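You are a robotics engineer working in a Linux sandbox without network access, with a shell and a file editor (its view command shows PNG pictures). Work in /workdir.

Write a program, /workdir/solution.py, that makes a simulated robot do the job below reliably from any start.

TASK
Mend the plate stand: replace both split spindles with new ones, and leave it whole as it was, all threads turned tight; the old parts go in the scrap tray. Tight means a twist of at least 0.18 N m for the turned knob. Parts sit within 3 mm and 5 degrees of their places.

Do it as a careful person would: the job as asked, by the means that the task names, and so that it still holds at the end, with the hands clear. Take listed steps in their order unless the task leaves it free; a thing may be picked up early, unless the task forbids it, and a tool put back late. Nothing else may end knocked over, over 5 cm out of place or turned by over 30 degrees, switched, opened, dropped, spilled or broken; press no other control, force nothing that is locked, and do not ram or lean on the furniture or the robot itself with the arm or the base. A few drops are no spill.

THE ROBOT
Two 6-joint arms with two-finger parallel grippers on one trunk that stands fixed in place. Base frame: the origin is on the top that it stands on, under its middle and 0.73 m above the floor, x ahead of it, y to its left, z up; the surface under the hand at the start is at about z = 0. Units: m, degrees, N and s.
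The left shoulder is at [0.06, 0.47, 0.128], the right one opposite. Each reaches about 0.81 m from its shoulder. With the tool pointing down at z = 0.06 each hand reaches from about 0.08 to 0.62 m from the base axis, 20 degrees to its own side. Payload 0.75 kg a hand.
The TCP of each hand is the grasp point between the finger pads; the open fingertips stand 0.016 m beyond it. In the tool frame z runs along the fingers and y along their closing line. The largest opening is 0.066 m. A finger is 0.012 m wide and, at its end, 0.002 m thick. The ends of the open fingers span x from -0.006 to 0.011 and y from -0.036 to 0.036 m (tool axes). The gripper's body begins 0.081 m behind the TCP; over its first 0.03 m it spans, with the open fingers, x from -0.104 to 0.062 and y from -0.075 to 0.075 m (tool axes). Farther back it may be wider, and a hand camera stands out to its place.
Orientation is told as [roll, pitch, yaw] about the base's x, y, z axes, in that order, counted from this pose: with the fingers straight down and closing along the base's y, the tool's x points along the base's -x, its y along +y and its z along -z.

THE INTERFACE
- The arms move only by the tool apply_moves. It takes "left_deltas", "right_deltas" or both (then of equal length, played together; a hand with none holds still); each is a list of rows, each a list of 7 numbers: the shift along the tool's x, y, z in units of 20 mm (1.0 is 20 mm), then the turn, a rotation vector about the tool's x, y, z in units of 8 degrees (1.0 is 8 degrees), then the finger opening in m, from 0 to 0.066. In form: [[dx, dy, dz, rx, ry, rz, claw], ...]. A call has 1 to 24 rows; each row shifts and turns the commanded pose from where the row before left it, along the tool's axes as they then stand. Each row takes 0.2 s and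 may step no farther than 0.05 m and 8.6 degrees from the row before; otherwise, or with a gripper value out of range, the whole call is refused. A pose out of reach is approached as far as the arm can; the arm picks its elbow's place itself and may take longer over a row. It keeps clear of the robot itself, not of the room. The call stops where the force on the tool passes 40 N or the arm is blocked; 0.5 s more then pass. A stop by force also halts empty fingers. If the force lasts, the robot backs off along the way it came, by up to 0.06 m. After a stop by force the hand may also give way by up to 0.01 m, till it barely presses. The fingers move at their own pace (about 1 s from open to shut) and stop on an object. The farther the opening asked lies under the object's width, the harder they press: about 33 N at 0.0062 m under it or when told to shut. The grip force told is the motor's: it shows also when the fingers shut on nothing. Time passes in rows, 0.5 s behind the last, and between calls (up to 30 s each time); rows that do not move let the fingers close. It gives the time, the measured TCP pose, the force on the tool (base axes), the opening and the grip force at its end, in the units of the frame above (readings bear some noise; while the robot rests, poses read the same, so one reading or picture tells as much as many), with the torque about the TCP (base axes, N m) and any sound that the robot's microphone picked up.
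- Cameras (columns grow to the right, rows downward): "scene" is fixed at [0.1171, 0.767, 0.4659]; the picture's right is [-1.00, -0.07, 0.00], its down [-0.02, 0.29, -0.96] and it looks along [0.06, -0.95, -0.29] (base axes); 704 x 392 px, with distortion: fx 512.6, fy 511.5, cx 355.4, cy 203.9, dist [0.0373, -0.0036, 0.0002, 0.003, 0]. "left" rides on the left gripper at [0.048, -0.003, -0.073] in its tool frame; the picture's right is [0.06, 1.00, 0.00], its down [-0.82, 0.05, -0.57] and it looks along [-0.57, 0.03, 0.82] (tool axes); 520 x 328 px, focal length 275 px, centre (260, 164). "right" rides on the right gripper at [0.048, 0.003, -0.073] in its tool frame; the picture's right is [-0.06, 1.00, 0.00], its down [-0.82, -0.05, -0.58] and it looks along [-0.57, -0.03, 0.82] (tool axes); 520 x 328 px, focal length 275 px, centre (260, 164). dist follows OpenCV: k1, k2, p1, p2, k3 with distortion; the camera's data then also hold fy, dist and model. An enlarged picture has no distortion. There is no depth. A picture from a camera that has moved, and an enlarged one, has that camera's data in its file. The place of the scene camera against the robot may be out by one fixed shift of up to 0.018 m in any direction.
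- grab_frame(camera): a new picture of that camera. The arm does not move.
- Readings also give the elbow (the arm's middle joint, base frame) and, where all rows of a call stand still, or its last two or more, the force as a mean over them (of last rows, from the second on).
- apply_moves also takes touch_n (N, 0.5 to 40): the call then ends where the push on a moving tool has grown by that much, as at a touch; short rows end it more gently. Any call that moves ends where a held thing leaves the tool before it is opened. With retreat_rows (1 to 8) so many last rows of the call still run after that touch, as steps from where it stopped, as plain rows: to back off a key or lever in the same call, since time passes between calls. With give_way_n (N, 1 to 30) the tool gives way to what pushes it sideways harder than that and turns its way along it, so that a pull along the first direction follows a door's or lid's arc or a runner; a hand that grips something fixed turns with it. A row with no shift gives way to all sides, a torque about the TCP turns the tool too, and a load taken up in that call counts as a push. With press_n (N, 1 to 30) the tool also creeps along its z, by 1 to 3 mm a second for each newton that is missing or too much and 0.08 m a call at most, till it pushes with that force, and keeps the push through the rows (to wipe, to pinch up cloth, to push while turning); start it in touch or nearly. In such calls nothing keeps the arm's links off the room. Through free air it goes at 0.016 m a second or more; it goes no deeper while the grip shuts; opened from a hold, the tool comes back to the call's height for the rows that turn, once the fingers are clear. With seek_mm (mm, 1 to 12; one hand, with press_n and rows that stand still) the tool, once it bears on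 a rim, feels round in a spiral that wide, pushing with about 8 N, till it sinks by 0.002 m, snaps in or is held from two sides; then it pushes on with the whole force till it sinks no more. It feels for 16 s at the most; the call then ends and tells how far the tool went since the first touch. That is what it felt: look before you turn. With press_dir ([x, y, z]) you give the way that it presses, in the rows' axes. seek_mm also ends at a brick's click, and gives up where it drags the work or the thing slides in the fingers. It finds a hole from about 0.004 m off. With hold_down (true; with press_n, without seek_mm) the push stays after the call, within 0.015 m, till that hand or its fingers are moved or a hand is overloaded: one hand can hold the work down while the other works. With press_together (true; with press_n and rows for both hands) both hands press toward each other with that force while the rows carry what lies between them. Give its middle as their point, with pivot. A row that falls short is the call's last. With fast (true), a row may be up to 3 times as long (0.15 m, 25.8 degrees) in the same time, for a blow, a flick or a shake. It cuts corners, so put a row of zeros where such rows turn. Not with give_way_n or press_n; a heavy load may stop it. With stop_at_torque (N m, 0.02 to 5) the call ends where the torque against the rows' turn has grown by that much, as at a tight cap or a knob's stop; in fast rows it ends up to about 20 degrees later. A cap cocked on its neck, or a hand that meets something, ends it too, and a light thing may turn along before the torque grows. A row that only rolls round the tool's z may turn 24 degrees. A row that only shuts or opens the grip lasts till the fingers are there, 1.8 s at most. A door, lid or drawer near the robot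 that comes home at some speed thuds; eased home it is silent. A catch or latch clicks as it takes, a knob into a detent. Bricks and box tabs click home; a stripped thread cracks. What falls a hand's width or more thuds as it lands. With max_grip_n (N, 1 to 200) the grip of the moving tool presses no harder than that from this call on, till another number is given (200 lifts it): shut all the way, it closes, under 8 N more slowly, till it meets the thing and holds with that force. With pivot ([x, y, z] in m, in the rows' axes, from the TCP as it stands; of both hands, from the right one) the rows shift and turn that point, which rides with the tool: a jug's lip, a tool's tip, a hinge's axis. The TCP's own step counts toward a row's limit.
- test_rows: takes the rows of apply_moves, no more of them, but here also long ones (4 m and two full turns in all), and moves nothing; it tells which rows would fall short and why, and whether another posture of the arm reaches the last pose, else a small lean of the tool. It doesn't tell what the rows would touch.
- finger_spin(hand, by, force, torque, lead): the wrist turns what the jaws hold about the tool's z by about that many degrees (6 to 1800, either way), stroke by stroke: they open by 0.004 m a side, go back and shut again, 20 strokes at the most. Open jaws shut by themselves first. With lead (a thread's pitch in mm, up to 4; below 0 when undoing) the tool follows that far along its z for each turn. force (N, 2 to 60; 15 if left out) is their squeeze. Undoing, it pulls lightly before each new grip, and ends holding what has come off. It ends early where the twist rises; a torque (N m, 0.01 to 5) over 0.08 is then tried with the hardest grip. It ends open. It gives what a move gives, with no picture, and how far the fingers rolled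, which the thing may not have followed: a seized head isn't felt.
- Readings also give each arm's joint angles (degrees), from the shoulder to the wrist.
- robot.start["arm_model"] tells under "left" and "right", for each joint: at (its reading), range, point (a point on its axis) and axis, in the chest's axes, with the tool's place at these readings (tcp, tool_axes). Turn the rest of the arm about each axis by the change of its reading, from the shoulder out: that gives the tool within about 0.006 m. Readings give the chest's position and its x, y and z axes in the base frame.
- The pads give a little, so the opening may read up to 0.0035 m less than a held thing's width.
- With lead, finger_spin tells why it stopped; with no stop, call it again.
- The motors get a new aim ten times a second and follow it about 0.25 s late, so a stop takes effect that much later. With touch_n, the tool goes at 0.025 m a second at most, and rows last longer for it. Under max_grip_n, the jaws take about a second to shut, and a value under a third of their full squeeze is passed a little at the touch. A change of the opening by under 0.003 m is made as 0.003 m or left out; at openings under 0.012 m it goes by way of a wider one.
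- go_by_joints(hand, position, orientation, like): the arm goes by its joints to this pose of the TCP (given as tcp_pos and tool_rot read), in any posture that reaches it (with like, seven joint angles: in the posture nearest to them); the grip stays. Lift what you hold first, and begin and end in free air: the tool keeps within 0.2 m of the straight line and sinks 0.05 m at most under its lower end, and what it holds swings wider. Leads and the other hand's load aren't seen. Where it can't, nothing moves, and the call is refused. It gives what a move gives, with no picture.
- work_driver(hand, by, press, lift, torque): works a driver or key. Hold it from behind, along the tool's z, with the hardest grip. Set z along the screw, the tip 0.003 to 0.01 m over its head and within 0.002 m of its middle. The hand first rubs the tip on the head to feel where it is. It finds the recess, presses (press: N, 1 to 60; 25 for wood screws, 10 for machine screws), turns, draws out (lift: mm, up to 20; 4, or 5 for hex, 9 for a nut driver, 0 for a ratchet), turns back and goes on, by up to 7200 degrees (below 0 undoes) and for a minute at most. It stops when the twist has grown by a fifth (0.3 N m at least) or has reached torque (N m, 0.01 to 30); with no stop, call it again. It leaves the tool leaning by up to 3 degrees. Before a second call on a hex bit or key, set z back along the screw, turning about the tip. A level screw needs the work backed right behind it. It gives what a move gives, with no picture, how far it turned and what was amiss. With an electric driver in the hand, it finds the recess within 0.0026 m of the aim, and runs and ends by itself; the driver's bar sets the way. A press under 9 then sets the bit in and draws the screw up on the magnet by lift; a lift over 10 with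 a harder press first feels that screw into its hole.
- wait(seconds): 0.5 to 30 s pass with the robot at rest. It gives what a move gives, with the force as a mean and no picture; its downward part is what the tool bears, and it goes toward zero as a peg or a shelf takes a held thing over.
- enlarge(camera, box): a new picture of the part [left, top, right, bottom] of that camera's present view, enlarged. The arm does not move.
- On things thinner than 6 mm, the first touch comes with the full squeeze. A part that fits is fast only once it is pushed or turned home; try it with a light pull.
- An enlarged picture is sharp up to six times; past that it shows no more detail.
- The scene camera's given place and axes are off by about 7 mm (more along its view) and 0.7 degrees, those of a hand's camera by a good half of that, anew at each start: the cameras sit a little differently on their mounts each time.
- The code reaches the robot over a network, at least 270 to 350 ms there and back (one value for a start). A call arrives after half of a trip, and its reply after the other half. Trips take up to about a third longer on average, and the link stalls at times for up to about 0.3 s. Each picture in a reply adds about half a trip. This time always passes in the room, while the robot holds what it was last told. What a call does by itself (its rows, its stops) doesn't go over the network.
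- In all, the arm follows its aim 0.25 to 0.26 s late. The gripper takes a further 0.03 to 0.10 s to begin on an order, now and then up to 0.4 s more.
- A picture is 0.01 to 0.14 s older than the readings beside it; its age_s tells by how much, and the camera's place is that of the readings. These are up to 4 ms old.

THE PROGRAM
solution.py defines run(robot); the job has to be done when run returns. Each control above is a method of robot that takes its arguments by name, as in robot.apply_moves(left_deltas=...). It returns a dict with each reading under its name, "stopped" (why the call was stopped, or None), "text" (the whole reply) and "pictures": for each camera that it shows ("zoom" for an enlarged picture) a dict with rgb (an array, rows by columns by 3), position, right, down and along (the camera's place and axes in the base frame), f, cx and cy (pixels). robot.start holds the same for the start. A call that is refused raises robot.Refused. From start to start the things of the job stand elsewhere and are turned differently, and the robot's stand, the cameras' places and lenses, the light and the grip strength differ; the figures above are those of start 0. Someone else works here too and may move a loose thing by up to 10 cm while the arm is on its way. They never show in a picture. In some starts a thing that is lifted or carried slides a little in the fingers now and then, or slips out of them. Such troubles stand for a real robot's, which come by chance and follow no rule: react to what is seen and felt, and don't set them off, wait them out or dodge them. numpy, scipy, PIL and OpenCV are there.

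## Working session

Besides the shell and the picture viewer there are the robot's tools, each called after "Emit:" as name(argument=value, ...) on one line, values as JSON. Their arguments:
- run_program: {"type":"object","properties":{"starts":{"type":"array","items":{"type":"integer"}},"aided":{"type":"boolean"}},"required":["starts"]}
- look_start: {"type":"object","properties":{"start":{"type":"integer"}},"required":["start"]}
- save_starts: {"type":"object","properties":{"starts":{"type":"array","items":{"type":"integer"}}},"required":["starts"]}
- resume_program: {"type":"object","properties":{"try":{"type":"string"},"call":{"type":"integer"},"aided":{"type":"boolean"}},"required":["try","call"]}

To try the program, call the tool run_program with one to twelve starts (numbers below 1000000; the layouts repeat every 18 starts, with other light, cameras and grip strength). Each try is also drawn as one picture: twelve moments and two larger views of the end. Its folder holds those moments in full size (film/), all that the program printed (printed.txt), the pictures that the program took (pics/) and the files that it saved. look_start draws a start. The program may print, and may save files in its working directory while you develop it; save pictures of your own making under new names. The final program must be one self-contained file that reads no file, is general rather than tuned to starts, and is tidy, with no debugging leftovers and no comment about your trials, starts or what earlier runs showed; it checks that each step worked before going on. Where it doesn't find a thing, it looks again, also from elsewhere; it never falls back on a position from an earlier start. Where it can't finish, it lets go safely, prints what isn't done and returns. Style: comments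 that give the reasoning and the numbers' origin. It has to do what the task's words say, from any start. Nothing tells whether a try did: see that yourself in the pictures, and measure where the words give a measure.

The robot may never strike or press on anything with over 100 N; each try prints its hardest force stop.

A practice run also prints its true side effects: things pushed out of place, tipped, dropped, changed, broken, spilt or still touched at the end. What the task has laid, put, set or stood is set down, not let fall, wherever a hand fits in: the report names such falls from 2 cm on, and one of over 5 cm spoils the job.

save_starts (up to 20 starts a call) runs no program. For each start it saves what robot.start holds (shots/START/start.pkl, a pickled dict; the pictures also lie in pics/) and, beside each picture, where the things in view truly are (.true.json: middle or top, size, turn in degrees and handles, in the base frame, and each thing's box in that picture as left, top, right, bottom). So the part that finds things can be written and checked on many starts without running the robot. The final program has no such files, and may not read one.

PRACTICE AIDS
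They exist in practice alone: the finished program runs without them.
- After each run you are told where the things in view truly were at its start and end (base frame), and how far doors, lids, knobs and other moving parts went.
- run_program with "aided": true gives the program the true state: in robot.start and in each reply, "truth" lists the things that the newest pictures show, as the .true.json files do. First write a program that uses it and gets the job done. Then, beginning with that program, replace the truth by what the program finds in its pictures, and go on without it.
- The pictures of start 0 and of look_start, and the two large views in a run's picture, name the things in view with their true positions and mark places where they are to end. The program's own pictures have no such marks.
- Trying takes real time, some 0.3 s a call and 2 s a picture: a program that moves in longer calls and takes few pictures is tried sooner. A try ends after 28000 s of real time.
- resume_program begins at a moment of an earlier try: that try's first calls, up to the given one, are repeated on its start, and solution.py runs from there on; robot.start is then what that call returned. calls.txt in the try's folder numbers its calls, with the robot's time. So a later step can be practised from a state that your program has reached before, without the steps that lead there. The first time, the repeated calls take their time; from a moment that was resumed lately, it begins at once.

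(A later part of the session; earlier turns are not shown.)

```bash
cd /workdir; cat dev/src/g_job.py
```

```text
# ------------------------------------------------------------------ the job

def grasps(height, tilts, depth=3, offset=2):
    """Tool poses in a thing's frame, closing along its y on the point `height` mm up its z, which lies
    `depth` mm beyond the TCP. The pads' middle is 2 mm along the tool's x from the TCP."""
    return tool_pose(height * MM * Z, 0, np.array(tilts) * DEG) @ pose((-offset * MM, 0, -depth * MM))


class Handling:
    """How a part is taken: its width there, its equal poses, the holds on it and a liking for each
    (in m of room). Steep holds are liked best, as they leave most room and a clear view. The `makeshift`
    ones are for a part that has come to lie where no other hold gets at it."""

    def __init__(self, width, twins, holds, makeshift=()):
        self.width, self.twins, self.holds = width, twins, np.concatenate([*holds, *makeshift])
        self.gap = width + 0.016                        # 8 mm a side to come down with
        self.liking = -angle(self.holds[:, :3, 2], -Z) * 3 * MM
        self.liking[sum(map(len, holds)):] -= 0.1


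BOTH_WAYS = flat(0, 0, np.array([0, np.pi]))
KNOB_GRASP = grasps(20, [0], offset=0)              # on the axis, or turning it would swing the stand round
TURNING = Handling(0.029, spins(np.eye(4)), [KNOB_GRASP], [grasps(20, [*range(-135, 0, 15), *range(15, 136, 15)], 6)])
RAIL_HOLDS = Handling(0.026, np.eye(4)[None], [way @ grasps(17, range(-45, 46, 5)) for way in BOTH_WAYS],
                      [way @ pose(x * MM * X) @ grasps(17, range(-45, 46, 15))
                       for x in (-70, -35, 35, 70) for way in BOTH_WAYS])
STANDING = Handling(0.013, spins(np.eye(4)), [grasps(128, range(-85, 86, 5))])
# A spindle on the table can be taken at either end, with the very fingertips.
FALLEN = Handling(0.013, spins(np.array([np.eye(4), pose(148 * MM * Z, turn(0, np.pi))]), 2),
                  [grasps(128, [*range(-85, -34, 5), *range(35, 86, 5)], 12, 3.5)],
                  [grasps(z, [*range(-135, -44, 15), *range(45, 136, 15)], 12, 3.5) for z in (74, 100, 128)])
# The thread, found by trial: 1 mm a turn, and it lets go of a knob 6 mm above the rail.
PITCH, THREAD, STROKE = 1 * MM, 6 * MM, 270 * DEG
TIGHT = 0.18                                        # N m, from the task


class Job:
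    def __init__(self, world):
        self.world, self.arms, self.stand = world, world.arms, world.stand
        self.sights = []                # the lines of sight from which the present part has been watched
        self.slid = np.eye(4)           # how far the stand has been slid, in its own frame
        self.laid = set()               # the spindles that have been let go in the tray
        self.holes = []                 # the places in the row that hold split spindles

    # ---- planning

    def merit(self, arm, tools, gap, ignore=()):
        """How well the arm can work at these tool poses and come down to them, in m of room; -1 if not at
        all. A stretched elbow or wrist turns the motors' scatter into millimetres, so it counts against."""
        q, least = np.nan_to_num(arm.solve(tools)), np.array([1.5, 4]) * MM
        room = arm.room(tools, gap, ignore=ignore)
        free = (room > least).all(-1)
        room[free] = np.minimum(room[free], arm.room(raised(tools[free], 0.06), gap, ignore=ignore))
        stretch = np.maximum(0, 80 - q[..., 2] / DEG)**2 / 400 + np.maximum(0, 35 - q[..., 4] / DEG)**2 / 200
        return np.where((room > least).all(-1), np.minimum(room, (0.008, 0.025)) @ (0.7, 0.35) - stretch * MM, -1)

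    def handling(self, thing, T):
        if thing is self.world.rail:
            return RAIL_HOLDS
        if thing in self.world.knobs:
            return TURNING
        return STANDING if T[2, 2] > 0.7 else FALLEN

    def choose(self, thing, T, goals, liking=0):
        """The score, arm, twin and hold that do best both on the thing at the pose T and at one of the
        goals, each of which may come with a liking. The score is below -0.5 if nothing will do."""
        how, options = self.handling(thing, T), []
        for arm in self.arms:
            here = self.merit(arm, T @ how.twins @ how.holds[:, None], how.gap, [thing])
            there, able = np.full(len(here), -1.0), here.max(1) > -1
            there[able] = (self.merit(arm, goals @ how.holds[able, None], how.gap, [thing]) + liking).max(1, initial=-1)
            score = np.minimum(here.max(1), there) + 0.15 * (here.max(1) + there) + how.liking
            k = score.argmax()
            options.append((score[k], arm, how.twins[here[k].argmax()], how.holds[k]))
        return max(options, key=lambda o: o[0])

    def merits_held(self, arm, goals):
        return self.merit(arm, goals @ inv(arm.held.local), arm.gap + 0.016, [arm.held])

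    def best_goal(self, arm, goals, liking=0):
        """Of equal goals for what the arm holds, the one that suits it best."""
        score = self.merits_held(arm, goals) + liking
        if score.max(initial=-1) < -0.5:
            raise Trouble(f"the {arm.name} hand cannot take the {arm.held.name} where it has to go")
        return goals[score.argmax()]

    def elbow_room(self, thing, poses):
        """How far a thing on the table would be from all else at each of the poses."""
        world, cell = self.world, 0.005
        grid = np.mgrid[-30:150, -120:120, 3:4].reshape(3, -1).T * cell
        room = np.min([np.linalg.norm(grid - ball[:3], axis=1) - ball[3] for ball in world.fixtures if ball[2] < 0.1]
                      + [other.distance(grid, solid=True) for other in world.known
                         if other is not thing and other.parent is None], 0).reshape(180, 240)
        spots = thing.footprint() @ np.swapaxes(poses[:, :2, :3], 1, 2) + poses[:, None, :2, 3]
        spots = np.round(spots / cell).astype(int)
        return room[np.clip(spots[..., 0] + 30, 0, 179), np.clip(spots[..., 1] + 120, 0, 239)].min(1)

    def free_places(self, thing, arm=None, rest=None):
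        """Places in front of the robot to set a part down, with a liking for those that are well clear, near,
        and not at the inner edge of the arms' reach. If an arm holds the part, only those that it gets to."""
        x, y, yaw = self.world.rng.uniform((0.1, -0.38, -np.pi), (0.38, 0.38, np.pi), (4000, 3)).T
        poses = flat(x, y, yaw) @ (thing.rests[0] if rest is None else rest)
        if arm:
            poses = poses[arm.slack(arm.solve(poses @ inv(thing.local))) > 2 * DEG]
        room = self.elbow_room(thing, poses)
        liking = 0.25 * np.minimum(room, 0.075) - 0.02 * np.linalg.norm(poses[:, :2, 3] - thing.p[:2], axis=1)
        liking -= 0.1 * np.maximum(0, 0.2 - poses[:, 0, 3])
        keep = np.argsort(-liking if arm else -np.minimum(room, 0.025), kind="stable")[:400]
        keep = keep[room[keep] > 0.012]
        return poses[keep], liking[keep]

    # ---- handling

    def approach(self, arm, thing, grasp, gap):
        """Come down on a thing with open fingers, looking twice on the way."""
        arm.rest(gap)
        arm.travel(raised(thing.T @ grasp, 0.06))
        self.world.look(arm, thing)
        arm.line(raised(thing.T @ grasp, 0.034))
        self.world.look(arm, thing)
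        arm.line(thing.T @ grasp, step=0.008)
        arm.settle(thing.T @ grasp, 0.9 * MM, tries=4)

    def close_on(self, arm, thing, width):
        arm.rest(0)
        if not width - 0.0055 < arm.gap < width + 0.002:            # the pads give by up to 3.5 mm
            raise Trouble(f"the fingers missed the {thing.name}")

    def take_up(self, arm, thing):
        """Lift what the fingers have closed on, clear of any tenon or stud."""
        under = thing.parent
        thing.attach(arm.tool)
        arm.held = thing
        thing.loosen(spread(1, 1.5), arm.T)
        arm.line(raised(arm.T, 0.045 if thing is self.world.rail else 0.03), step=0.006)
        if under:
            under.loosen(NUDGED)

    def fetch(self, thing, goals, liking=0, relays=2):
        """Pick a thing up so that it can be taken to one of the goals. Returns the arm that has it.
        If no one good hold will do, it goes by way of a better place on the table. If no hold at all takes it
        there, as with a knob that has fallen over and points the wrong way, it is first turned as it lies."""
        for arm in self.arms:
            if arm.held is thing and not thing.lost and self.merits_held(arm, goals).max() > -0.5:
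                return arm
        for arm in self.arms:
            if arm.held:
                self.set_down(arm)
            arm.withdraw()
        if thing.lost:
            raise Trouble(f"the {thing.name} is not to be found")
        how, (score, arm, twin, hold) = self.handling(thing, thing.T), self.choose(thing, thing.T, goals, liking)
        if relays and score < (-0.05 if relays == 2 else -0.5):
            places = self.free_places(thing, rest=thing.rests[0 if relays == 2 else -1])[0][:60]
            scores = np.array([self.choose(thing, T, goals)[0] for T in places])
            places = places[scores > max(scores.max(initial=-1) - 0.012, score + 0.05, -0.5)]
            if len(places):
                self.set_down(self.fetch(thing, places, relays=relays - 1), places)
                return self.fetch(thing, goals, liking, relays=0)
        if score < -0.5:
            raise Trouble(f"no hand can take the {thing.name} where it has to go")
        thing.attach(thing.parent, twin)
        self.approach(arm, thing, hold, how.gap)
        self.close_on(arm, thing, how.width)
        self.take_up(arm, thing)
        return arm

    def carry(self, arm, goal, height, *needed):
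        """Bring what the arm holds to `height` above the goal, and see how it lies in the fingers."""
        arm.travel(raised(goal, height) @ inv(arm.held.local))
        arm.held.loosen(SHIFTED, arm.T)
        self.world.look(arm, *needed)

    def release(self, arm, parent, local, sigma):
        thing, arm.held = arm.held, None
        thing.put(parent, local, sigma)
        thing.lost, thing.fallen = None, False
        arm.rest(arm.gap + 0.016)
        arm.line(raised(arm.T, 0.045), step=0.012)

    def set_down(self, arm, places=None):
        """Put what the arm holds on a free part of the table, or on one of the given places. A spindle
        that is held too steeply to be laid flat is let go as low as the hand gets."""
        thing, liking = arm.held, 0
        if places is None:
            for rest in [lying(6.5, 74, slope) for slope in (0, 15, 30, 45)] if thing.thin else thing.rests:
                places, liking = self.free_places(thing, arm, rest)
                if self.merits_held(arm, places).max(initial=-1) > -0.5:
                    break
            else:
                raise Trouble(f"no room on the table for the {thing.name}")
        goal = self.best_goal(arm, places, liking)
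        self.carry(arm, goal, 0.04)
        if self.elbow_room(thing, goal[None])[0] < 0.004:
            raise Trouble(f"the place for the {thing.name} has been taken")
        arm.line(raised(goal, 3 * MM) @ inv(thing.local), step=0.01)
        arm.line(raised(goal, -2 * MM) @ inv(thing.local), step=0.003, touching=True)
        place = flat(0, 0, yaw_of(thing.T)) @ thing.rests[(thing.rests[:, 2, :3] @ goal[2, :3]).argmax()]
        place[:2, 3] = thing.p[:2]
        self.release(arm, None, place, spread(2, 1) * ON_TABLE)
        self.world.look(arm, thing)

    def watch(self, arm, spots, anew=False):
        """Look at what the arm holds and the `spots` where it is to enter: from the side with the other
        hand's camera, then with its own. Best is a clear view along the fingers' closing line, about which
        the thing may have swung. Another side is taken if asked, or if the pictures don't bear it out."""
        world, other, thing = self.world, self.world.other(arm), arm.held
        ring = turn(2, np.arange(6))[:, None, :, 0] * 0.008 + np.outer((2 * MM, 0.012), Z)
        ring = (spots[:, None, None] + ring).reshape(-1, 3)
        for _ in range(3):
            if anew or not self.sights:
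                other.rest(OPEN)
                options, target = [], spots.mean(0) + 0.015 * Z
                points, rest = np.vstack([ring, apply(thing.T, thing.core)]), set(world.known) - {thing}
                for T, view in world.vantages(other, [target], (0.14, 0.36), (8, 60), 200):
                    sight, distance = unit(target - view.T[:3, 3]), np.linalg.norm(target - view.T[:3, 3])
                    near, far = np.split(view.visible(points, rest), [len(ring)])
                    score = 2.5 * near.mean() + far.mean() + 0.8 * abs(sight @ arm.T[:3, 1])
                    score -= 1.5 * distance + 0.5 * abs(sight[2])
                    options.append((score - sum(0.7 * max(0, sight @ old)**4 for old in self.sights), T, sight))
                if options:
                    _, T, sight = max(options, key=lambda o: o[0])
                    LOG('vantage', len(options), _, sight, abs(sight @ arm.T[:3, 1]))
                    self.sights.append(sight)
                    other.travel(T)
            thing.loosen(SHIFTED, arm.T)
            score = world.judge(world.look(other if self.sights else None, self.stand), thing)
            LOG('side', score)
            world.look(arm, self.stand)
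            if score > GOOD:
                return
            anew = True
        if thing.lost:
            raise Trouble(f"it cannot be made out how the {thing.name} lies in the fingers")

    def fit_on(self, arm, seat, entry, mates, depth=0):
        """Lower what the arm holds until its `mates` (points in its frame) have gone into or over theirs,
        which they meet `entry` above the seat (a pose on the stand), then push it on down to `depth`.
        A landing scatters by about 1 mm and the fits take 1.4 mm, so it may need a few."""
        thing, bias = arm.held, np.zeros(3)
        points = np.r_[mates, mates, [(thing.lo + thing.hi) / 2]]

        def over(height, aside=0 * Z, yaw=0):
            return pose(height * Z - bias + aside) @ self.stand.T @ seat @ flat(0, 0, yaw) @ inv(thing.local)

        def offsets():
            return apply(thing.T, mates) - apply(self.stand.T @ seat, mates)

        def watch(anew=False):
            self.watch(arm, apply(self.stand.T @ seat, mates + entry * Z), anew)

        self.sights = []
        self.carry(arm, self.stand.T @ seat, entry + 0.025, self.stand)
        for attempt in range(9):
            if arm.room(over(entry), arm.gap, ignore=[thing]).min() < -2 * MM:
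                raise Trouble(f"the {thing.name} has swung too far in the fingers")
            arm.line(over(entry + 6 * MM))
            watch(attempt in (2, 4, 7))
            # After three misses the pictures may mislead a little, so points around are tried as well.
            aside = turn(2, 2.4 * attempt) @ X * MM * (attempt > 2)
            arm.settle(over(entry + 2.5 * MM, aside), 0.6 * MM, apply(thing.local, points))
            before = offsets()
< truncated lines 265-353 >
...elf.slid)
            LOG('slid', distance, turned / DEG)
            if distance < 0.03 and turned < 18 * DEG or self.elbow_room(self.stand, goal[None])[0] < 0.004:
                return
            self.slide_stand(goal)

    # ---- the knobs

    def stroke_start(self, arm, knob, way):
        """The tool's pose in the knob's frame from which a whole stroke can be made in that sense."""
        holds = inv(knob.T) @ spins(pose(knob.p), 72) @ KNOB_GRASP
        q = arm.solve(knob.T @ holds)
        if np.isnan(q).all():
            raise Trouble(f"the {arm.name} hand cannot reach the knob")
        return holds[np.nanargmin(abs(q[:, 5] + way * STROKE / 2))]

    def knob_height(self, knob):
        return (inv(self.stand.T) @ knob.T)[2, 3] - KNOB_Z * MM

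    def grip_knob(self, end, way):
        """Close a hand on a knob that sits on its stud. Returns the arm."""
        self.bring_in_reach()
        knob, arm = self.world.knobs[end], self.arms[self.knob_slack(self.stand.T, end).argmax()]
        self.world.other(arm).withdraw()
        self.approach(arm, knob, self.stroke_start(arm, knob, way), TURNING.gap)
        self.close_on(arm, knob, TURNING.width)
        return arm

    def regrip(self, arm, end, way, turned):
        """Let go, turn back and close on the knob again. The stand wanders with each stroke, so look.
        Returns the knob's height above the rail as seen."""
        knob = self.world.knobs[end]
        height = np.clip(self.knob_height(knob) - PITCH * turned / (2 * np.pi), 0, THREAD)
        knob.put(self.stand, raised(seat_at(POST_X[end], KNOB_Z), height), spread((0.3, 0.3, 0.7), 0.5))
        self.stand.loosen(spread(2.5, 1) * ON_TABLE, knob.T)
        arm.rest(OPEN)                                      # wide, so as not to catch a knob that has wandered
        arm.roll(-way * STROKE / 2 - arm.q_true[5])
        self.world.look(arm, knob)
        goal = knob.T @ self.stroke_start(arm, knob, way)
        LOG('regrip', self.knob_height(knob) * 1000, (arm.T[:3, 3] - goal[:3, 3]) * 1000, arm.torque[2])
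        arm.settle(pose(goal[:3, 3], goal[:3, :3] @ turn(2, arm.q_true[5] - arm.solve(goal)[5])), 1.2 * MM, tries=3)
        self.close_on(arm, knob, TURNING.width)
        return self.knob_height(knob)

    def unscrew(self, end):
        """Eight strokes free a knob. It is lifted two strokes later, once it has been seen to rise."""
        knob = self.world.knobs[end]
        if knob.parent is self.stand:
            arm = self.grip_knob(end, -1)
            for stroke in range(18):
                arm.roll(-STROKE)
                if self.regrip(arm, end, -1, -STROKE) > THREAD - PITCH and stroke >= 8:
                    break
            else:
                raise Trouble("a knob does not come up its thread")
            arm.roll(-STROKE)
            self.stand.loosen(spread(2.5, 1) * ON_TABLE, knob.T)
            self.take_up(arm, knob)
            self.world.look(arm, self.stand)
        self.put_aside(knob)

    def put_aside(self, thing):
        """See to it that a part lies on the table, where it is in nobody's way."""
        if thing.lost and not thing.parent:
            raise Trouble(f"the {thing.name} is not to be found")
        if thing.parent or self.elbow_room(thing, thing.T[None])[0] < -0.02:
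            holder = next((arm for arm in self.arms if arm.held is thing), None)
            self.set_down(holder or self.fetch(thing, self.free_places(thing)[0], relays=0))

    def screw_on(self, end):
        knob, seat = self.world.knobs[end], seat_at(POST_X[end], KNOB_Z)
        if knob.parent is self.stand:
            arm = self.grip_knob(end, 1)
        else:
            if not knob.parent:
                self.bring_in_reach()
            arm = self.fetch(knob, spins(self.stand.T @ seat))
            if angle(knob.local[:3, 2], -Z) > 12 * DEG:
                self.set_down(arm)
                raise Trouble("a knob was not held along its axis")
            seats = spins(seat, 72)
            q = np.nan_to_num(arm.solve(self.stand.T @ seats @ inv(knob.local)), nan=9)
            wound_back = seats[abs(q[:, 5] + STROKE / 2).argmin()]
            self.fit_on(arm, wound_back, (STUD_Z - KNOB_Z) * MM, np.zeros((1, 3)), THREAD)
            arm.held, knob.lost = None, None
            knob.put(self.stand, raised(seat, THREAD), SEATED)
        self.run_down(arm, end)
        twist = self.tighten(arm, end)
        arm.rest(TURNING.gap)
        arm.line(raised(arm.T, 0.05))
        self.stand.loosen(spread(2.5, 1) * ON_TABLE, knob.T)
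        self.world.look(arm, knob)
        if twist < TIGHT + 0.02:
            raise Trouble("a knob is not tight")

    def run_down(self, arm, end):
        """Turn a knob until the twist rises and it is seen on the rail. A seated knob is seen up to
        1.2 mm too high. The stop comes late and the pads may then ride off the knob, so the last strokes
        are slower. If it binds higher up it may be cocked, and is turned back."""
        for _ in range(20):
            arm.line(raised(arm.T, -2 * MM), touching=True)
            start, height = arm.q[5], self.knob_height(self.world.knobs[end])
            free = arm.roll(STROKE, (23 if height > 2 * MM else 11.5) * DEG, stop_at_torque=0.12)
            if not free and height > 3.5 * MM:
                arm.roll(start - arm.q[5])
            if self.regrip(arm, end, 1, arm.q[5] - start) < 1.8 * MM and not free:
                return
        raise Trouble("a knob does not run down its thread")

    def tighten(self, arm, end):
        """Turn on in small steps, and return the twist reached. The wrist's own friction shows in the
        reading, so it is first measured with open fingers. One reading scatters by 0.04 N m, so it goes by
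        the mean of three. The fingers slip at about 0.33 N m, which the thread bears."""
        def twists(count):
            for _ in range(count):
                arm.roll(4 * DEG)
                LOG('twist', arm.torque[2])
                yield arm.torque[2]

        arm.rest(TURNING.gap)
        idle = np.mean(list(twists(6))[1:])
        self.close_on(arm, self.world.knobs[end], TURNING.width)
        arm.line(raised(arm.T, -2 * MM), touching=True)
        readings = []
        for twist in twists(25):
            readings.append(twist - idle)
            if np.sum(readings[-3:]) / 3 > TIGHT + 0.09:
                break
        LOG('tight', idle, np.array(readings))
        return np.convolve(readings, np.ones(3) / 3).max()

    # ---- the rail and the spindles

    def replace_rail(self):
        rail, seat = self.world.rail, seat_at(0, RAIL_Z)
        if rail.parent is not self.stand:
            arm = self.fetch(rail, (self.stand.T @ seat)[None])
            self.fit_on(arm, seat, (STUD_Z - RAIL_Z) * MM, np.outer(POST_X, X) * MM)
            self.release(arm, self.stand, seat, SEATED)

    def find_split(self):
        """The split spindles are dark and cracked where the others show sound wood."""
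        world = self.world
        for attempt in range(5):
            dark = (world.tally[:, 0] + 1) / (world.tally.sum(1) + 2)
            order = np.argsort(dark)
            if dark[order[1]] < 0.3 and dark[order[2]] > 0.55:
                self.holes = sorted(order[2:])
                for hole in self.holes:
                    world.row[hole].paint = DARK
                return
            world.overlook(self.arms[attempt % 2], np.vstack([apply(t.T, t.core) + 0.008 * self.stand.T[:3, :3] @ -Y
                                                              for t in world.row]), 0.45)
        raise Trouble("it is not clear which spindles are split")

    def tray_cover(self):
        """How wide a strip of the tray's red floor is covered. One spindle covers 13 mm, or half of that
        where it lies under a wall."""
        world, tray = self.world, self.world.tray
        floor = np.mgrid[-36:37, -50:51:10, 11:12].reshape(3, -1).T * MM
        arms = sorted(self.arms, key=lambda a: np.linalg.norm(a.base.p - tray.p))
        for attempt in range(4):
            view = world.overlook(arms[attempt // 3], apply(tray.T, floor[::7] * [1, 1.8, 1]), 0.45)
            points = apply(tray.T, floor)
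            shown = view.visible(points, world.known)
            if shown.mean() > 0.85 and not tray.lost and view.table is not None:
                red = (view.colours(view.pixels(points[shown]) + 0.5) - view.table)[:, 0]
                LOG('cover', shown.mean(), (red < 0.35 * np.quantile(red, 0.8)).mean() * 73)
                return (red < 0.35 * np.quantile(red, 0.8)).mean() * 73 * MM
        raise Trouble("the inside of the scrap tray cannot be seen")

    def scrap(self, number):
        """Lay a spindle in the tray: its far end on the floor, on the free side, the held end a little above."""
        world, tray, spindle = self.world, self.world.tray, self.world.row[self.holes[number]]
        inside = [t for t in world.row if t.parent is tray and t is not spindle]
        sought = spindle.lost and not spindle.parent        # it has been searched for on the table in vain
        if spindle.parent is not tray and not sought:
            sides = [-np.sign(inside[0].local[0, 3]) or 1] if inside else (-1, 1)
            options = list(itertools.product(sides, (-1, 1), (0, 9), (7, 13, 19)))
            poses = np.array([flat(side * 0.014, -way * 0.076, way * (90 + side * skew) * DEG) @ lying(11, 0, slope)
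                              for side, way, skew, slope in options])
            liking = np.array([-0.1 * skew - 0.03 * (slope - 7)**2 for _, _, skew, slope in options]) * MM
            arm = self.fetch(spindle, spins(tray.T @ poses, 12), np.repeat(liking, 12))
            goal = inv(tray.T) @ self.best_goal(arm, spins(tray.T @ poses), np.repeat(liking, 48))
            self.carry(arm, tray.T @ goal, 0.05, tray)
            arm.line(tray.T @ goal @ inv(spindle.local), step=0.008)
            self.release(arm, tray, goal, SEATED)
            self.laid.add(spindle)
            tray.loosen(NUDGED)
        # One spindle may hide the other. So it also counts if it was let go in the tray and lies nowhere around.
        spindle.placed = False
        if self.tray_cover() < (4 + 14 * number) * MM and not (sought and spindle in self.laid):
            spindle.attach(None)
            spindle.lost = world.around(spindle, 0.25)
            raise Trouble("an old spindle is not in the scrap tray")
        spindle.attach(tray)
        spindle.lost = None

    def pairing(self, spares, seats):
        """The score of putting these spindles into these seats in turn; the first narrows the way for the second."""
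        saved, scores = self.world.filter.save(), []
        for spindle, seat in zip(spares, seats):
            scores.append(self.choose(spindle, spindle.T, spins(self.stand.T @ seat))[0])
            spindle.put(self.stand, seat, SEATED)
        self.world.filter.restore(saved)
        return min(scores) + 0.1 * sum(scores)

    def insert(self, number):
        world = self.world
        spares = [t for t in world.spares if t.parent is not self.stand]
        if len(spares) < 2 - number:
            return
        seats = [seat_at(HOLE_X[hole], SEAT_Z) for hole in self.holes]
        seats = [seat for seat in seats if all(apart(t.local, seat)[0] > 0.01 for t in world.spares if t not in spares)]
        begun = [t for t in spares if t.parent is not world.block]
        for arm in self.arms:
            if not arm.held:
                arm.withdraw()
        spares, seats = max(itertools.product(itertools.permutations(begun or spares), itertools.permutations(seats)),
                            key=lambda option: self.pairing(*option))
        arm = self.fetch(spares[0], spins(self.stand.T @ seats[0]))
        seat = inv(self.stand.T) @ self.best_goal(arm, spins(self.stand.T @ seats[0]))
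        self.fit_on(arm, seat, (BASE_Z - SEAT_Z) * MM, np.zeros((1, 3)))
        self.release(arm, self.stand, seat, SEATED)

    # ---- the whole

    def steps(self):
        """The job in its order: what each step is called, the step, and its arguments."""
        def both(name, step):
            return [(name.format(which), step, number) for number, which in enumerate(("first", "second"))]

        return [("find the stand, the new spindles and the scrap tray", self.world.check_found),
                *both("unscrew the {} knob", self.unscrew),
                ("lift the top rail off", self.put_aside, self.world.rail),
                ("tell the split spindles from the sound ones", self.find_split),
                *both("lay the {} split spindle in the scrap tray", self.scrap),
                *both("put the {} new spindle in", self.insert),
                ("put the top rail back", self.replace_rail),
                *both("screw the {} knob on tight", self.screw_on),
                ("slide the stand back, if it was moved", self.slide_back)]

    def back_off(self):
        """After a mishap: open empty fingers, and lift each low hand clear of what it was at."""
        for arm in self.arms:
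                if not arm.held:
                    arm.rest(max(arm.grip, min(arm.gap + 0.016, OPEN)))
                above = raised(arm.T, 0.05)
                if arm.T[2, 3] < 0.26 and arm.room(above, arm.gap, ignore=self.world.things).min() > -0.01:
                    arm.line(above, step=0.008, touching=True)

    def persist(self, step, *args):
        """Each step can be begun again from whatever state it was left in."""
        for tries_left in range(5, -1, -1):
            try:
                self.world.seek()
                return step(*args)
            except Trouble as trouble:
                LOG('TROUBLE', step.__name__, trouble)
                self.back_off()
                if not tries_left:
                    raise

    def leave(self):
        """End with empty hands, out of the way. What can't be set down is let go as low as the hand gets."""
        for arm in self.arms:
            for _ in range(3):
                    if arm.held:
                        self.set_down(arm)
                    arm.withdraw()
                    break
                self.back_off()
            if arm.held:
                    arm.line(raised(arm.T, -arm.held.marks()[:, 2].min()), step=0.005, touching=True, touch_n=8)
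                    self.release(arm, None, arm.held.T, SEATED)


def run(robot):
    job = Job(World(robot))
    todo = job.steps()
    try:
        job.world.first_look()
        while todo:
            LOG('STEP', todo[0][0])
            job.persist(*todo[0][1:])
            todo.pop(0)
    except Exception as trouble:        # whatever it was, the hands are still to let go safely
        print(f"Stopped: {trouble}. Not done: " + "; ".join(step[0] for step in todo) + ".")
    job.leave()
```

```bash
cd /workdir; sed -n 262,358p dev/src/g_job.py
```

```text
            aside = turn(2, 2.4 * attempt) @ X * MM * (attempt > 2)
            arm.settle(over(entry + 2.5 * MM, aside), 0.6 * MM, apply(thing.local, points))
            before = offsets()
            arm.line(over(entry - 1 * MM, aside), touching=True)
            bias[:2] += 0.3 * (offsets() - before).mean(0)[:2]
            LOG('land', attempt, before.ravel() * 1000, offsets().ravel() * 1000)
            arm.line(over(entry - 5.5 * MM, aside), step=0.002, touching=True)
            self.stand.loosen(NUDGED)
            LOG('down', offsets().ravel() * 1000)
            if offsets()[:, 2].max() < entry - 2.5 * MM:        # the hand sank; did the thing, or only swing?
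                watch()
                LOG('seen', offsets().ravel() * 1000)
                if offsets()[:, 2].max() < entry - 2.5 * MM and np.linalg.norm(offsets()[:, :2], axis=1).max() < 4 * MM:
                    break
            arm.line(raised(arm.T, 8 * MM), touching=True)
        else:
            raise Trouble(f"the {thing.name} does not go into its place")
        bias[:], stuck = 0, False
        for attempt in range(12):
            height = offsets()[:, 2].max()
            if height < depth + 2 * MM:
                return
            if stuck:                                           # on a ledge: rub it to and fro across the middle
                for k, side in itertools.product(range(3), (1, -1)):
                    across = turn(2, (attempt / 2 + k) * np.pi / 3) @ X * 2 * MM * side
                    arm.line(over(max(height - 3 * MM, depth), across, 0.6 * DEG * side * (k > 0)), touching=True)
            arm.line(over(max(height - 7 * MM, depth - 1.5 * MM)), step=0.003, touching=True)
            self.stand.loosen(NUDGED)
            watch()
            stuck = offsets()[:, 2].max() > height - 2.5 * MM
            LOG('push', offsets().ravel() * 1000, stuck)
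        raise Trouble(f"the {thing.name} does not go all the way down")

    # ---- the stand

    def knob_slack(self, stand, end):
        """For each arm, how far its joints keep from their limits straight above a knob, for a stack of
        poses of the stand."""
        p = (stand @ seat_at(POST_X[end], KNOB_Z) @ KNOB_GRASP[0])[..., :3, 3]
        return np.array([[arm.slack(arm.solve(tool_pose(p + h * Z, heading(p - arm.base.p)))) for arm in self.arms]
                         for h in (0, 0.06)]).min(0)

    def slide_stand(self, goal):
        """Draw the stand along by its back rail, at the end that has farther to go."""
        stand, start = self.stand, self.stand.T
        along = flat(np.linspace(-110, 110, 11) * MM, 45.2 * MM, 0)
        holds = (along[:, None, None] @ BOTH_WAYS[:, None] @ grasps(110, range(-30, 31, 10))).reshape(-1, 4, 4)
        way = np.linalg.norm((goal @ holds - start @ holds)[:, :3, 3], axis=1)
        liking = 0.02 * way / way.max() - 0.005 * angle(holds[:, :3, 2], -Z)
        options = []
        for arm in self.arms:
            arm.withdraw()
        for arm in self.arms:
            ends = np.minimum(self.merit(arm, start @ holds, 0.04),
                              self.merit(arm, goal @ holds, 0.04, self.world.riders(stand)))
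            ends[abs(arm.solve(start @ holds) - arm.solve(goal @ holds))[:, 5] > np.pi] = -1    # the wrist would wrap
            options.append(((ends + liking).max(), arm, holds[(ends + liking).argmax()]))
        score, arm, grasp = max(options, key=lambda o: o[0])
        if score < -0.5:
            raise Trouble("no hand can slide the plate stand")
        self.approach(arm, stand, grasp, 0.04)
        self.close_on(arm, stand, 0.024)
        arm.line(raised(goal @ grasp, 1 * MM), step=0.005, touching=True)
        arm.rest(0.044)
        stand.put(None, goal, spread(6, 3) * ON_TABLE)
        arm.line(raised(arm.T, 0.06))
        self.world.look(arm)
        self.world.seek()
        self.slid = self.slid @ inv(start) @ stand.T

    def bring_in_reach(self):
        """A knob close to the trunk can't be turned from straight above. Then slide the stand, as
        little as will do."""
        for _ in range(4):
            stand = self.stand.T
            if all(self.knob_slack(stand, end).max() > 0.8 * DEG for end in (0, 1)):
                return
            x, y, yaw = self.world.rng.normal(size=(3, 8000)) * [[0.04], [0.025], [12 * DEG]]
            poses = flat(stand[0, 3] + x, stand[1, 3] + y, yaw_of(stand) + yaw)
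            slack = np.min([self.knob_slack(poses, end).max(0) for end in (0, 1)], 0)
            feet = sum(np.linalg.norm(((poses - stand) @ [foot * MM, 0, 0, 1]), axis=1) for foot in POST_X)
            crowded = np.maximum(0, 0.03 - self.elbow_room(self.stand, poses))
            cost = feet + 3 * crowded + 2 * np.maximum(0, 2.2 * DEG - slack)
            LOG('slide', x[cost.argmin()], y[cost.argmin()], yaw[cost.argmin()] / DEG, cost.min(), feet[cost.argmin()])
            self.slide_stand(poses[cost.argmin()])
        raise Trouble("a knob stays out of reach")

    def slide_back(self):
        """Undo the sliding, if it took the stand more than half way to counting as out of place."""
        for _ in range(3):
            distance, turned = apart(self.slid, np.eye(4))
            goal = self.stand.T @ inv(self.slid)
            LOG('slid', distance, turned / DEG)
            if distance < 0.03 and turned < 18 * DEG or self.elbow_room(self.stand, goal[None])[0] < 0.004:
                return
            self.slide_stand(goal)
```

```bash
cd /workdir; cat dev/src/f_world.py
```

```text
# ---------------------------------------------------------------- the world

ON_TABLE = np.array([1, 1, 0, 0, 0, 1])             # a thing that stands on the table can only slide and turn
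NUDGED = spread(0.7, 0.3) * ON_TABLE                # what a touch may do to a light thing on the table
SHIFTED = spread((1, 0.3, 1), (0.7, 3, 0.7))        # and to a thing in the fingers, in the tool's axes
SEATED = spread(0.4, 0.3)                           # the play of a part in its place
WALLS = 0.585                                       # a wall may stand this far to the side, just past a shoulder
GOOD, POOR = 0.4, 0.24                              # scores that bear a pose out, and that speak against it


def seat_at(x, z):
    """A place in the stand's front row."""
    return pose(np.array([x, ROW_Y, z]) * MM)


class World:
    """The robot, its cameras and the things."""

    def __init__(self, robot):
        self.robot, self.filter, self.rng = robot, Filter(), np.random.default_rng(0)
        self.arms = [Arm(self, name) for name in ("left", "right")]
        self.scene = Frame(self.filter, None, camera_pose(robot.start["pictures"]["scene"]), spread(10, 1))
        self.things, self.tables = [], {}
        self.anchored = set()           # the cameras that have had a good view of the stand
        self.overviews = self.upsets = 0    # looks from above, and how often the stand was not where it should be
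        self.floor = 0.27               # until the tall things have been found, all below their tops counts as taken
        self.stand = self.add("plate stand", STAND)
        self.rail = self.add("top rail", RAIL, self.stand, seat_at(0, RAIL_Z))
        self.knobs = [self.add("knob", KNOB, self.stand, seat_at(x, KNOB_Z)) for x in POST_X]
        self.row = [self.add("old spindle", SPINDLE, self.stand, seat_at(x, SEAT_Z)) for x in HOLE_X]
        self.tray, self.block = self.add("scrap tray", TRAY), self.add("spindle block", BLOCK)
        self.spares = [self.add("new spindle", SPINDLE, self.block, pose(np.array(p) * MM)) for p in SPARE_PLACES]
        self.leaflet = self.add("leaflet", LEAFLET)
        self.tally = np.zeros((len(self.row), 2))       # dark and sound wood seen on each spindle of the row
        # The robot's own fixtures as balls: the arms' pedestals, and a pole that leans back from the origin.
        pedestals = [(0.06, y, z, 0.11 - z / 4) for y in (-0.47, 0.47) for z in (0, 0.06, 0.12)]
        pole = [(0, 0, 0.01, 0.045)] + [(-0.35 * z, 0, z, 0.025) for z in np.arange(0.03, 0.7, 0.03)]
        self.fixtures = np.array(pedestals + pole)
        self.unlearnt = self.filter.save()

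    def add(self, name, shape, parent=None, place=None):
        thing = Thing(self.filter, name, **shape)
        self.things.append(thing)
        if parent:
            thing.put(parent, place, SEATED)
            thing.placed = True
        else:
            thing.lost = (0.25, 0, 0), 0.52, np.pi      # anywhere that the arms can get to
        return thing

    @property
    def loose(self):
        """The things that stand on the table or are in a hand."""
        return [t for t in self.things if not isinstance(t.parent, Thing)]

    @property
    def known(self):
        return [t for thing in self.loose if thing.placed for t in self.riders(thing)]

    def riders(self, thing):
        """The thing and all that stands on it."""
        return [thing] + [t for t in self.things if t.parent is thing and t.placed]

    def other(self, arm):
        return self.arms[1 - self.arms.index(arm)]

    def read(self, reply):
        for arm in self.arms:
            arm.read(reply)

    def check_grips(self):
        for arm in self.arms:
            if arm.held and arm.gap < 0.004:
                thing, arm.held = arm.held, None
                thing.attach(None)
                # A part that had not yet left its seat may have sunk back into it.
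                thing.placed = min(t.distance(thing.marks()).min() for t in (self.stand, self.block)) < 1 * MM
                thing.loosen(spread((1, 1, 8), 1))
                thing.lost, thing.fallen = self.around(thing, 0.25), True
                raise Slipped(f"the {thing.name} slipped out of the {arm.name} hand")

    @staticmethod
    def around(thing, reach=0.15):
        """Where to search for a thing that somebody may have moved by 0.1 m. One that isn't round is
        taken to have turned by less than a quarter turn, so that the rail's ends are not mixed up."""
        return thing.lost or ((*thing.middle[:2], yaw_of(thing.T)), reach, np.pi / (2 if len(thing.boxes) else 1))

    def clearance(self, arm, q, gap, load=(), ignore=()):
        """The room around each of the arm's balls at the true joint angles `q`."""
        balls = arm.balls(q, gap, load)
        points, radii = balls[..., :3], balls[..., 3]
        room = points[..., 2] + 2 * MM                  # fingertips may brush the table
        room -= self.floor * (np.linalg.norm(points - arm.base.p, axis=-1) > 0.25)
        room = np.minimum(room, WALLS - abs(points[..., 1]))
        low, high = points.reshape(-1, 3).min(0) - 0.15, points.reshape(-1, 3).max(0) + 0.15
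        for thing in self.known:
            if thing is not arm.held and thing not in ignore:
                corners = apply(thing.T, thing.corners())
                near = ((points > corners.min(0) - 0.1) & (points < corners.max(0) + 0.1)).all(-1)
                room[near] = np.minimum(room[near], thing.distance(points[near]))
        other = self.other(arm)
        obstacles = np.vstack([self.fixtures, other.balls(other.q_true, other.gap) + [0, 0, 0, 0.015]])
        for ball in obstacles[((obstacles[:, :3] > low) & (obstacles[:, :3] < high)).all(1)]:
            room = np.minimum(room, np.linalg.norm(points - ball[:3], axis=-1) - ball[3])
        return room - radii

    # ---- looking

    def view(self, arm=None, picture=None):
        """A picture from an arm's camera or else the scene camera, taken with both arms at rest."""
        name = arm.name if arm else "scene"
        if picture is None:
            for each in self.arms:
                each.rest()
            picture = self.robot.grab_frame(camera=name)["pictures"][name]
        view = View(picture, arm.camera if arm else self.scene)
        view.balls = np.vstack([self.fixtures] + [a.balls(a.q_true, a.gap) for a in self.arms if a is not arm])
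        if arm:
            if not arm.calibrated and self.overviews <= 4:  # a finger may have stood before something dark
                arm.calibrated = calibrate_camera(view, arm.tool, arm.gap, self.rng) > 0.5
                LOG('calibrated', arm.name, arm.calibrated, arm.camera.local[:3, 3] * 1000)
                view.T = arm.camera.T
            view.mask_fingers(arm.T, arm.gap)
        view.table = self.tables[name] = view.table_colour(self.known, self.tables.get(name))
        return view

    def fit(self, view, things):
        if things:
            fit_edges(view, [t for thing in things for t in self.riders(thing)], self.known, self.rng)

    def judge(self, view, thing):
        """How well the picture bears out a thing's pose; NaN if too little of it should show."""
        points, fits = view.agreement(self.riders(thing), self.known)
        whole = view.visible(apply(thing.T, thing.core), set(self.known) - {thing}).mean() > 0.7
        if len(fits) < (20 if whole else 45):
            return np.nan
        score = fits.sum() / (len(fits) + 5)
        if thing is self.rail:                          # only its end faces tell how far along it lies
            ends = fits[abs(apply(inv(thing.T), points)[:, 0]) > thing.hi[0] - 1e-4]
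            return min(score, ends.mean() + 0.15) if len(ends) >= 8 else np.nan if thing.lost else score
        # The tray's edges are rounded, and those of a spindle on the table blur into its gloss and shadow.
        return score * (1.4 if thing is self.tray or thing.thin and not thing.parent else 1)

    def examine(self, view):
        """Take a picture in. Until a camera has seen the stand, its errors are too large for the plainer
        things: they would fit in wrong places and mislead it."""
        things, stand, trusted = self.loose, self.stand, not self.stand.lost
        if view.camera not in self.anchored:
            before = self.filter.save()
            self.refine(view, [stand])
            if stand.lost:
                return
            if not self.judge(view, stand) > (GOOD + POOR) / 2:
                self.filter.restore(before)
                return
            self.anchored.add(view.camera)
            things.remove(stand)
        for thing in (self.tray, self.leaflet):         # their shapes are too rough to bear on the cameras
            thing.loosen(NUDGED)
        self.refine(view, things)
        self.upsets += bool(trusted and stand.lost)
        for counts, spindle in zip(self.tally, self.row):
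            if spindle.parent is stand and not stand.lost and view.table is not None:
                counts += view.paints_on(spindle, self.known)[:, [DARK, WOOD]].sum(0)

    def refine(self, view, things):
        """Fit the things to a picture. What doesn't show where it should is left out of that, and other
        poses are tried for it."""
        before, trusted = self.filter.save(), [t for t in things if t.placed and not t.lost]
        self.fit(view, trusted)
        doubtful = [t for t in things if t.lost or t.placed and self.judge(view, t) < GOOD]
        if set(doubtful) & set(trusted):
            self.filter.restore(before)
            self.fit(view, [t for t in trusted if t not in doubtful])
        for thing in doubtful:
            if thing.parent and thing.parent is view.camera.parent:
                # A hand's own camera sees what it holds end-on, where a wrong guess may fit best.
                before = self.filter.save()
                self.fit(view, [thing])
                if self.judge(view, thing) < POOR:
                    self.filter.restore(before)
            else:
                self.reconsider(view, thing)

    def trials(self, view, thing):
        """Fit a thing from several guesses. Gives a score and the filter's state for each."""
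        before, placed, results = self.filter.save(), thing.placed, []
        others = [t for t in self.known if t not in self.riders(thing)]

        def attempt(bonus):
            self.fit(view, [thing])
            score = self.judge(view, thing)
            if bonus == 0:                              # a pose from the search must have the paint too
                paints = np.concatenate([view.paints_on(t, others)[:, t.paint] for t in self.riders(thing)])
                score *= min(1, paints.sum() / (0.65 * len(paints) + 0.5))
            if score == score and not (bonus < 0 and thing.marks()[:, 2].min() < -3 * MM):
                results.append((score + bonus, score, self.filter.save()))
            self.filter.restore(before)

        thing.placed = True
        if placed:
            attempt(0.02 if thing.lost else 0.08)
            for times in (2, 5):
                if thing.parent:
                    thing.loosen(times * SHIFTED, thing.parent.T)
                else:
                    thing.loosen(times * spread(2, 1) * ON_TABLE)
                attempt(0.02)
            if thing.fallen:                            # it may lie on something, or lean on it
                thing.loosen(spread(8, 6))
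                attempt(-0.04)
        if not thing.parent and view.table is not None and (thing.lost or max(results, default=[1])[0] < GOOD + 0.08):
            for T, rest in search(view, self.riders(thing), others, *self.around(thing), self.rng):
                thing.put(view.camera, inv(view.camera.T) @ T, spread(5, 3))
                thing.attach(None)
                thing.lay(rest)
                attempt(0)
        thing.placed = placed
        return [result[1:] for result in sorted(results, key=lambda r: -r[0])]

    def reconsider(self, view, thing):
        """Take the best of the trials. A new place on the table counts once a second picture bears it
        out; till then it is kept apart from all else that is known."""
        before, marks = self.filter.save(), thing.marks()
        trials = self.trials(view, thing)
        if not trials:
            return
        score, state = trials[0]
        self.filter.restore(state)
        T, jump = thing.T, np.linalg.norm(thing.marks()[:, None] - marks, axis=2).min(1).max()
        same = thing.parent or thing.placed and jump < (0.07 if thing.lost else 0.02)
        LOG('reconsider', thing.name, bool(thing.lost), np.array([t[0] for t in trials]), jump)
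        if same and score > (GOOD if thing.lost and not thing.parent else POOR):
            thing.lost = None
            return
        self.filter.restore(before)
        if score > GOOD or np.isfinite(self.judge(view, thing)):
            thing.lost = self.around(thing)
        if score > GOOD:
            thing.put(None, T, spread(15, 4) * ON_TABLE)
            thing.placed = True

    def look(self, arm=None, *needed):
        """Take a picture in. The `needed` things, or what they stand on, must turn out to be in place."""
        view = self.view(arm)
        self.examine(view)
        for thing in needed:
            if thing.lost or isinstance(thing.parent, Thing) and thing.parent.lost:
                raise Trouble(f"the {thing.name} is not where it was")
        return view

    def vantages(self, arm, targets, distance, elevation, count):
        """Free tool poses from which the arm's camera faces one of the targets, within the given ranges
        of distance (m) and elevation (degrees). Each comes with an empty view from there."""
        n, rng, other = 12000, self.rng, self.other(arm)
        bearing = turn(2, rng.uniform(-np.pi, np.pi, n)) @ turn(1, -rng.uniform(*elevation, n) * DEG)
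        # The target goes above the picture's middle, where the fingers leave most free.
        R = (bearing @ turn(1, -np.pi / 2) @ turn(2, rng.uniform(-np.pi, np.pi, n))
             @ turn(1, rng.normal(0, 8 * DEG, n)) @ turn(0, rng.uniform(-21 * DEG, 0, n)))
        cameras = pose(rng.choice(targets, n) + bearing[..., 0] * rng.uniform(*distance, (n, 1)), R)
        tools = cameras @ inv(arm.camera.local)
        free = np.flatnonzero(arm.slack(arm.solve(tools)) > 3 * DEG)[:10 * count]
        free = free[arm.room(tools[free], arm.grip, arm.load()).min(1) > 0.025][:count]
        view = View(dict(rgb=np.zeros((328, 520, 3), np.uint8), f=275, cx=260, cy=164), arm.camera)
        view.mask_fingers(arm.T, arm.grip)
        view.balls = np.vstack([self.fixtures, other.balls(other.q_true, other.gap)])
        for k in free:
            view.T = cameras[k]
            yield tools[k], view

    def overlook(self, arm, targets, farthest):
        """Look down on as many of the targets as will go into one picture, from above all that stands."""
        self.other(arm).withdraw()
        arm.rest(0 if arm.held else OPEN)
        known, top = self.known, []
        for T, view in self.vantages(arm, targets, (0.3, farthest), (45, 90), 250):
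            near = np.linalg.norm(targets - view.T[:3, 3], axis=1) < farthest + 0.05
            top.append(((view.visible(targets, []) & near).mean() - (T[2, 3] < 0.26), T, view.T))
        if not top:
            raise Trouble(f"the {arm.name} hand finds no place to look from")
        top = sorted(top, key=lambda o: -o[0])[:25]
        scores = []
        for score, T, view.T in top:
            scores.append(score + view.visible(targets, known).mean())
        arm.travel(top[np.argmax(scores)][1])
        self.overviews += 1
        return self.look(arm)

    def unlearn(self):
        """Drop all that was learnt of the arms and cameras, and doubt where the things are."""
        places = [(thing, thing.parent, thing.local) for thing in self.things]
        self.filter.restore(self.unlearnt)
        for thing, parent, local in places:
            thing.put(parent, local, SEATED if parent else spread(15, 4) * ON_TABLE)
            thing.lost = None if parent else self.around(thing)
        self.anchored, self.overviews, self.upsets = set(), 0, 0
        for arm in self.arms:
            arm.calibrated = False
        LOG('UNLEARN')

    def seek(self):
        """Look about, from one place after another, until nothing is lost. The errors of the arms
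        and cameras are known well enough after two such looks with each hand."""
        spots = np.mgrid[-28:78:2, -52:53:2, 2:3].reshape(3, -1).T * 0.01
        unseen, hands = np.ones(len(spots)), [arm for arm in self.arms if not arm.held]
        for attempt in range(12):
            # If the stand seems to move again and again, a wrong match has more likely misled the filter.
            if self.upsets >= 2 and len(hands) == 2:
                self.unlearn()
            lost = [t for t in self.loose if t.lost and not t.parent]
            if self.overviews >= 4 and not lost and all(arm.camera in self.anchored for arm in hands):
                break
            targets = []
            for thing in lost:
                centre, reach, _ = thing.lost
                interest = unseen * np.exp(-((spots[:, :2] - centre[:2])**2).sum(1) / (0.6 * reach)**2)
                targets.append(self.rng.choice(spots, 25 if thing.placed else 60, p=interest / interest.sum()))
            for thing in [t for t in (*lost, self.stand) if t.placed]:      # the stand tells where the camera is
                around = self.rng.choice(thing.marks(), 80 if thing.lost else 30)
                targets.append(around + unit(around - thing.middle) * 0.005)
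            small = any(not len(t.boxes) for t in lost)
            view = self.overlook(hands[attempt % len(hands)], np.vstack(targets), 0.4 if small else 0.6)
            unseen[view.visible(spots, self.known)] *= 0.3
            if attempt % 4 == 0:
                self.look()
        self.leaflet.lost = None                        # it is only to be kept clear of, as far as it was seen

    def first_look(self):
        """Take in the pictures that come with the start."""
        pictures = self.robot.start["pictures"]
        for arm in self.arms:
            self.view(arm, pictures[arm.name])
        self.examine(self.view(picture=pictures["scene"]))

    def check_found(self):
        for thing in (self.stand, self.block, self.tray):
            if thing.lost:
                raise Trouble(f"the {thing.name} was not found")
        self.floor = 0
```

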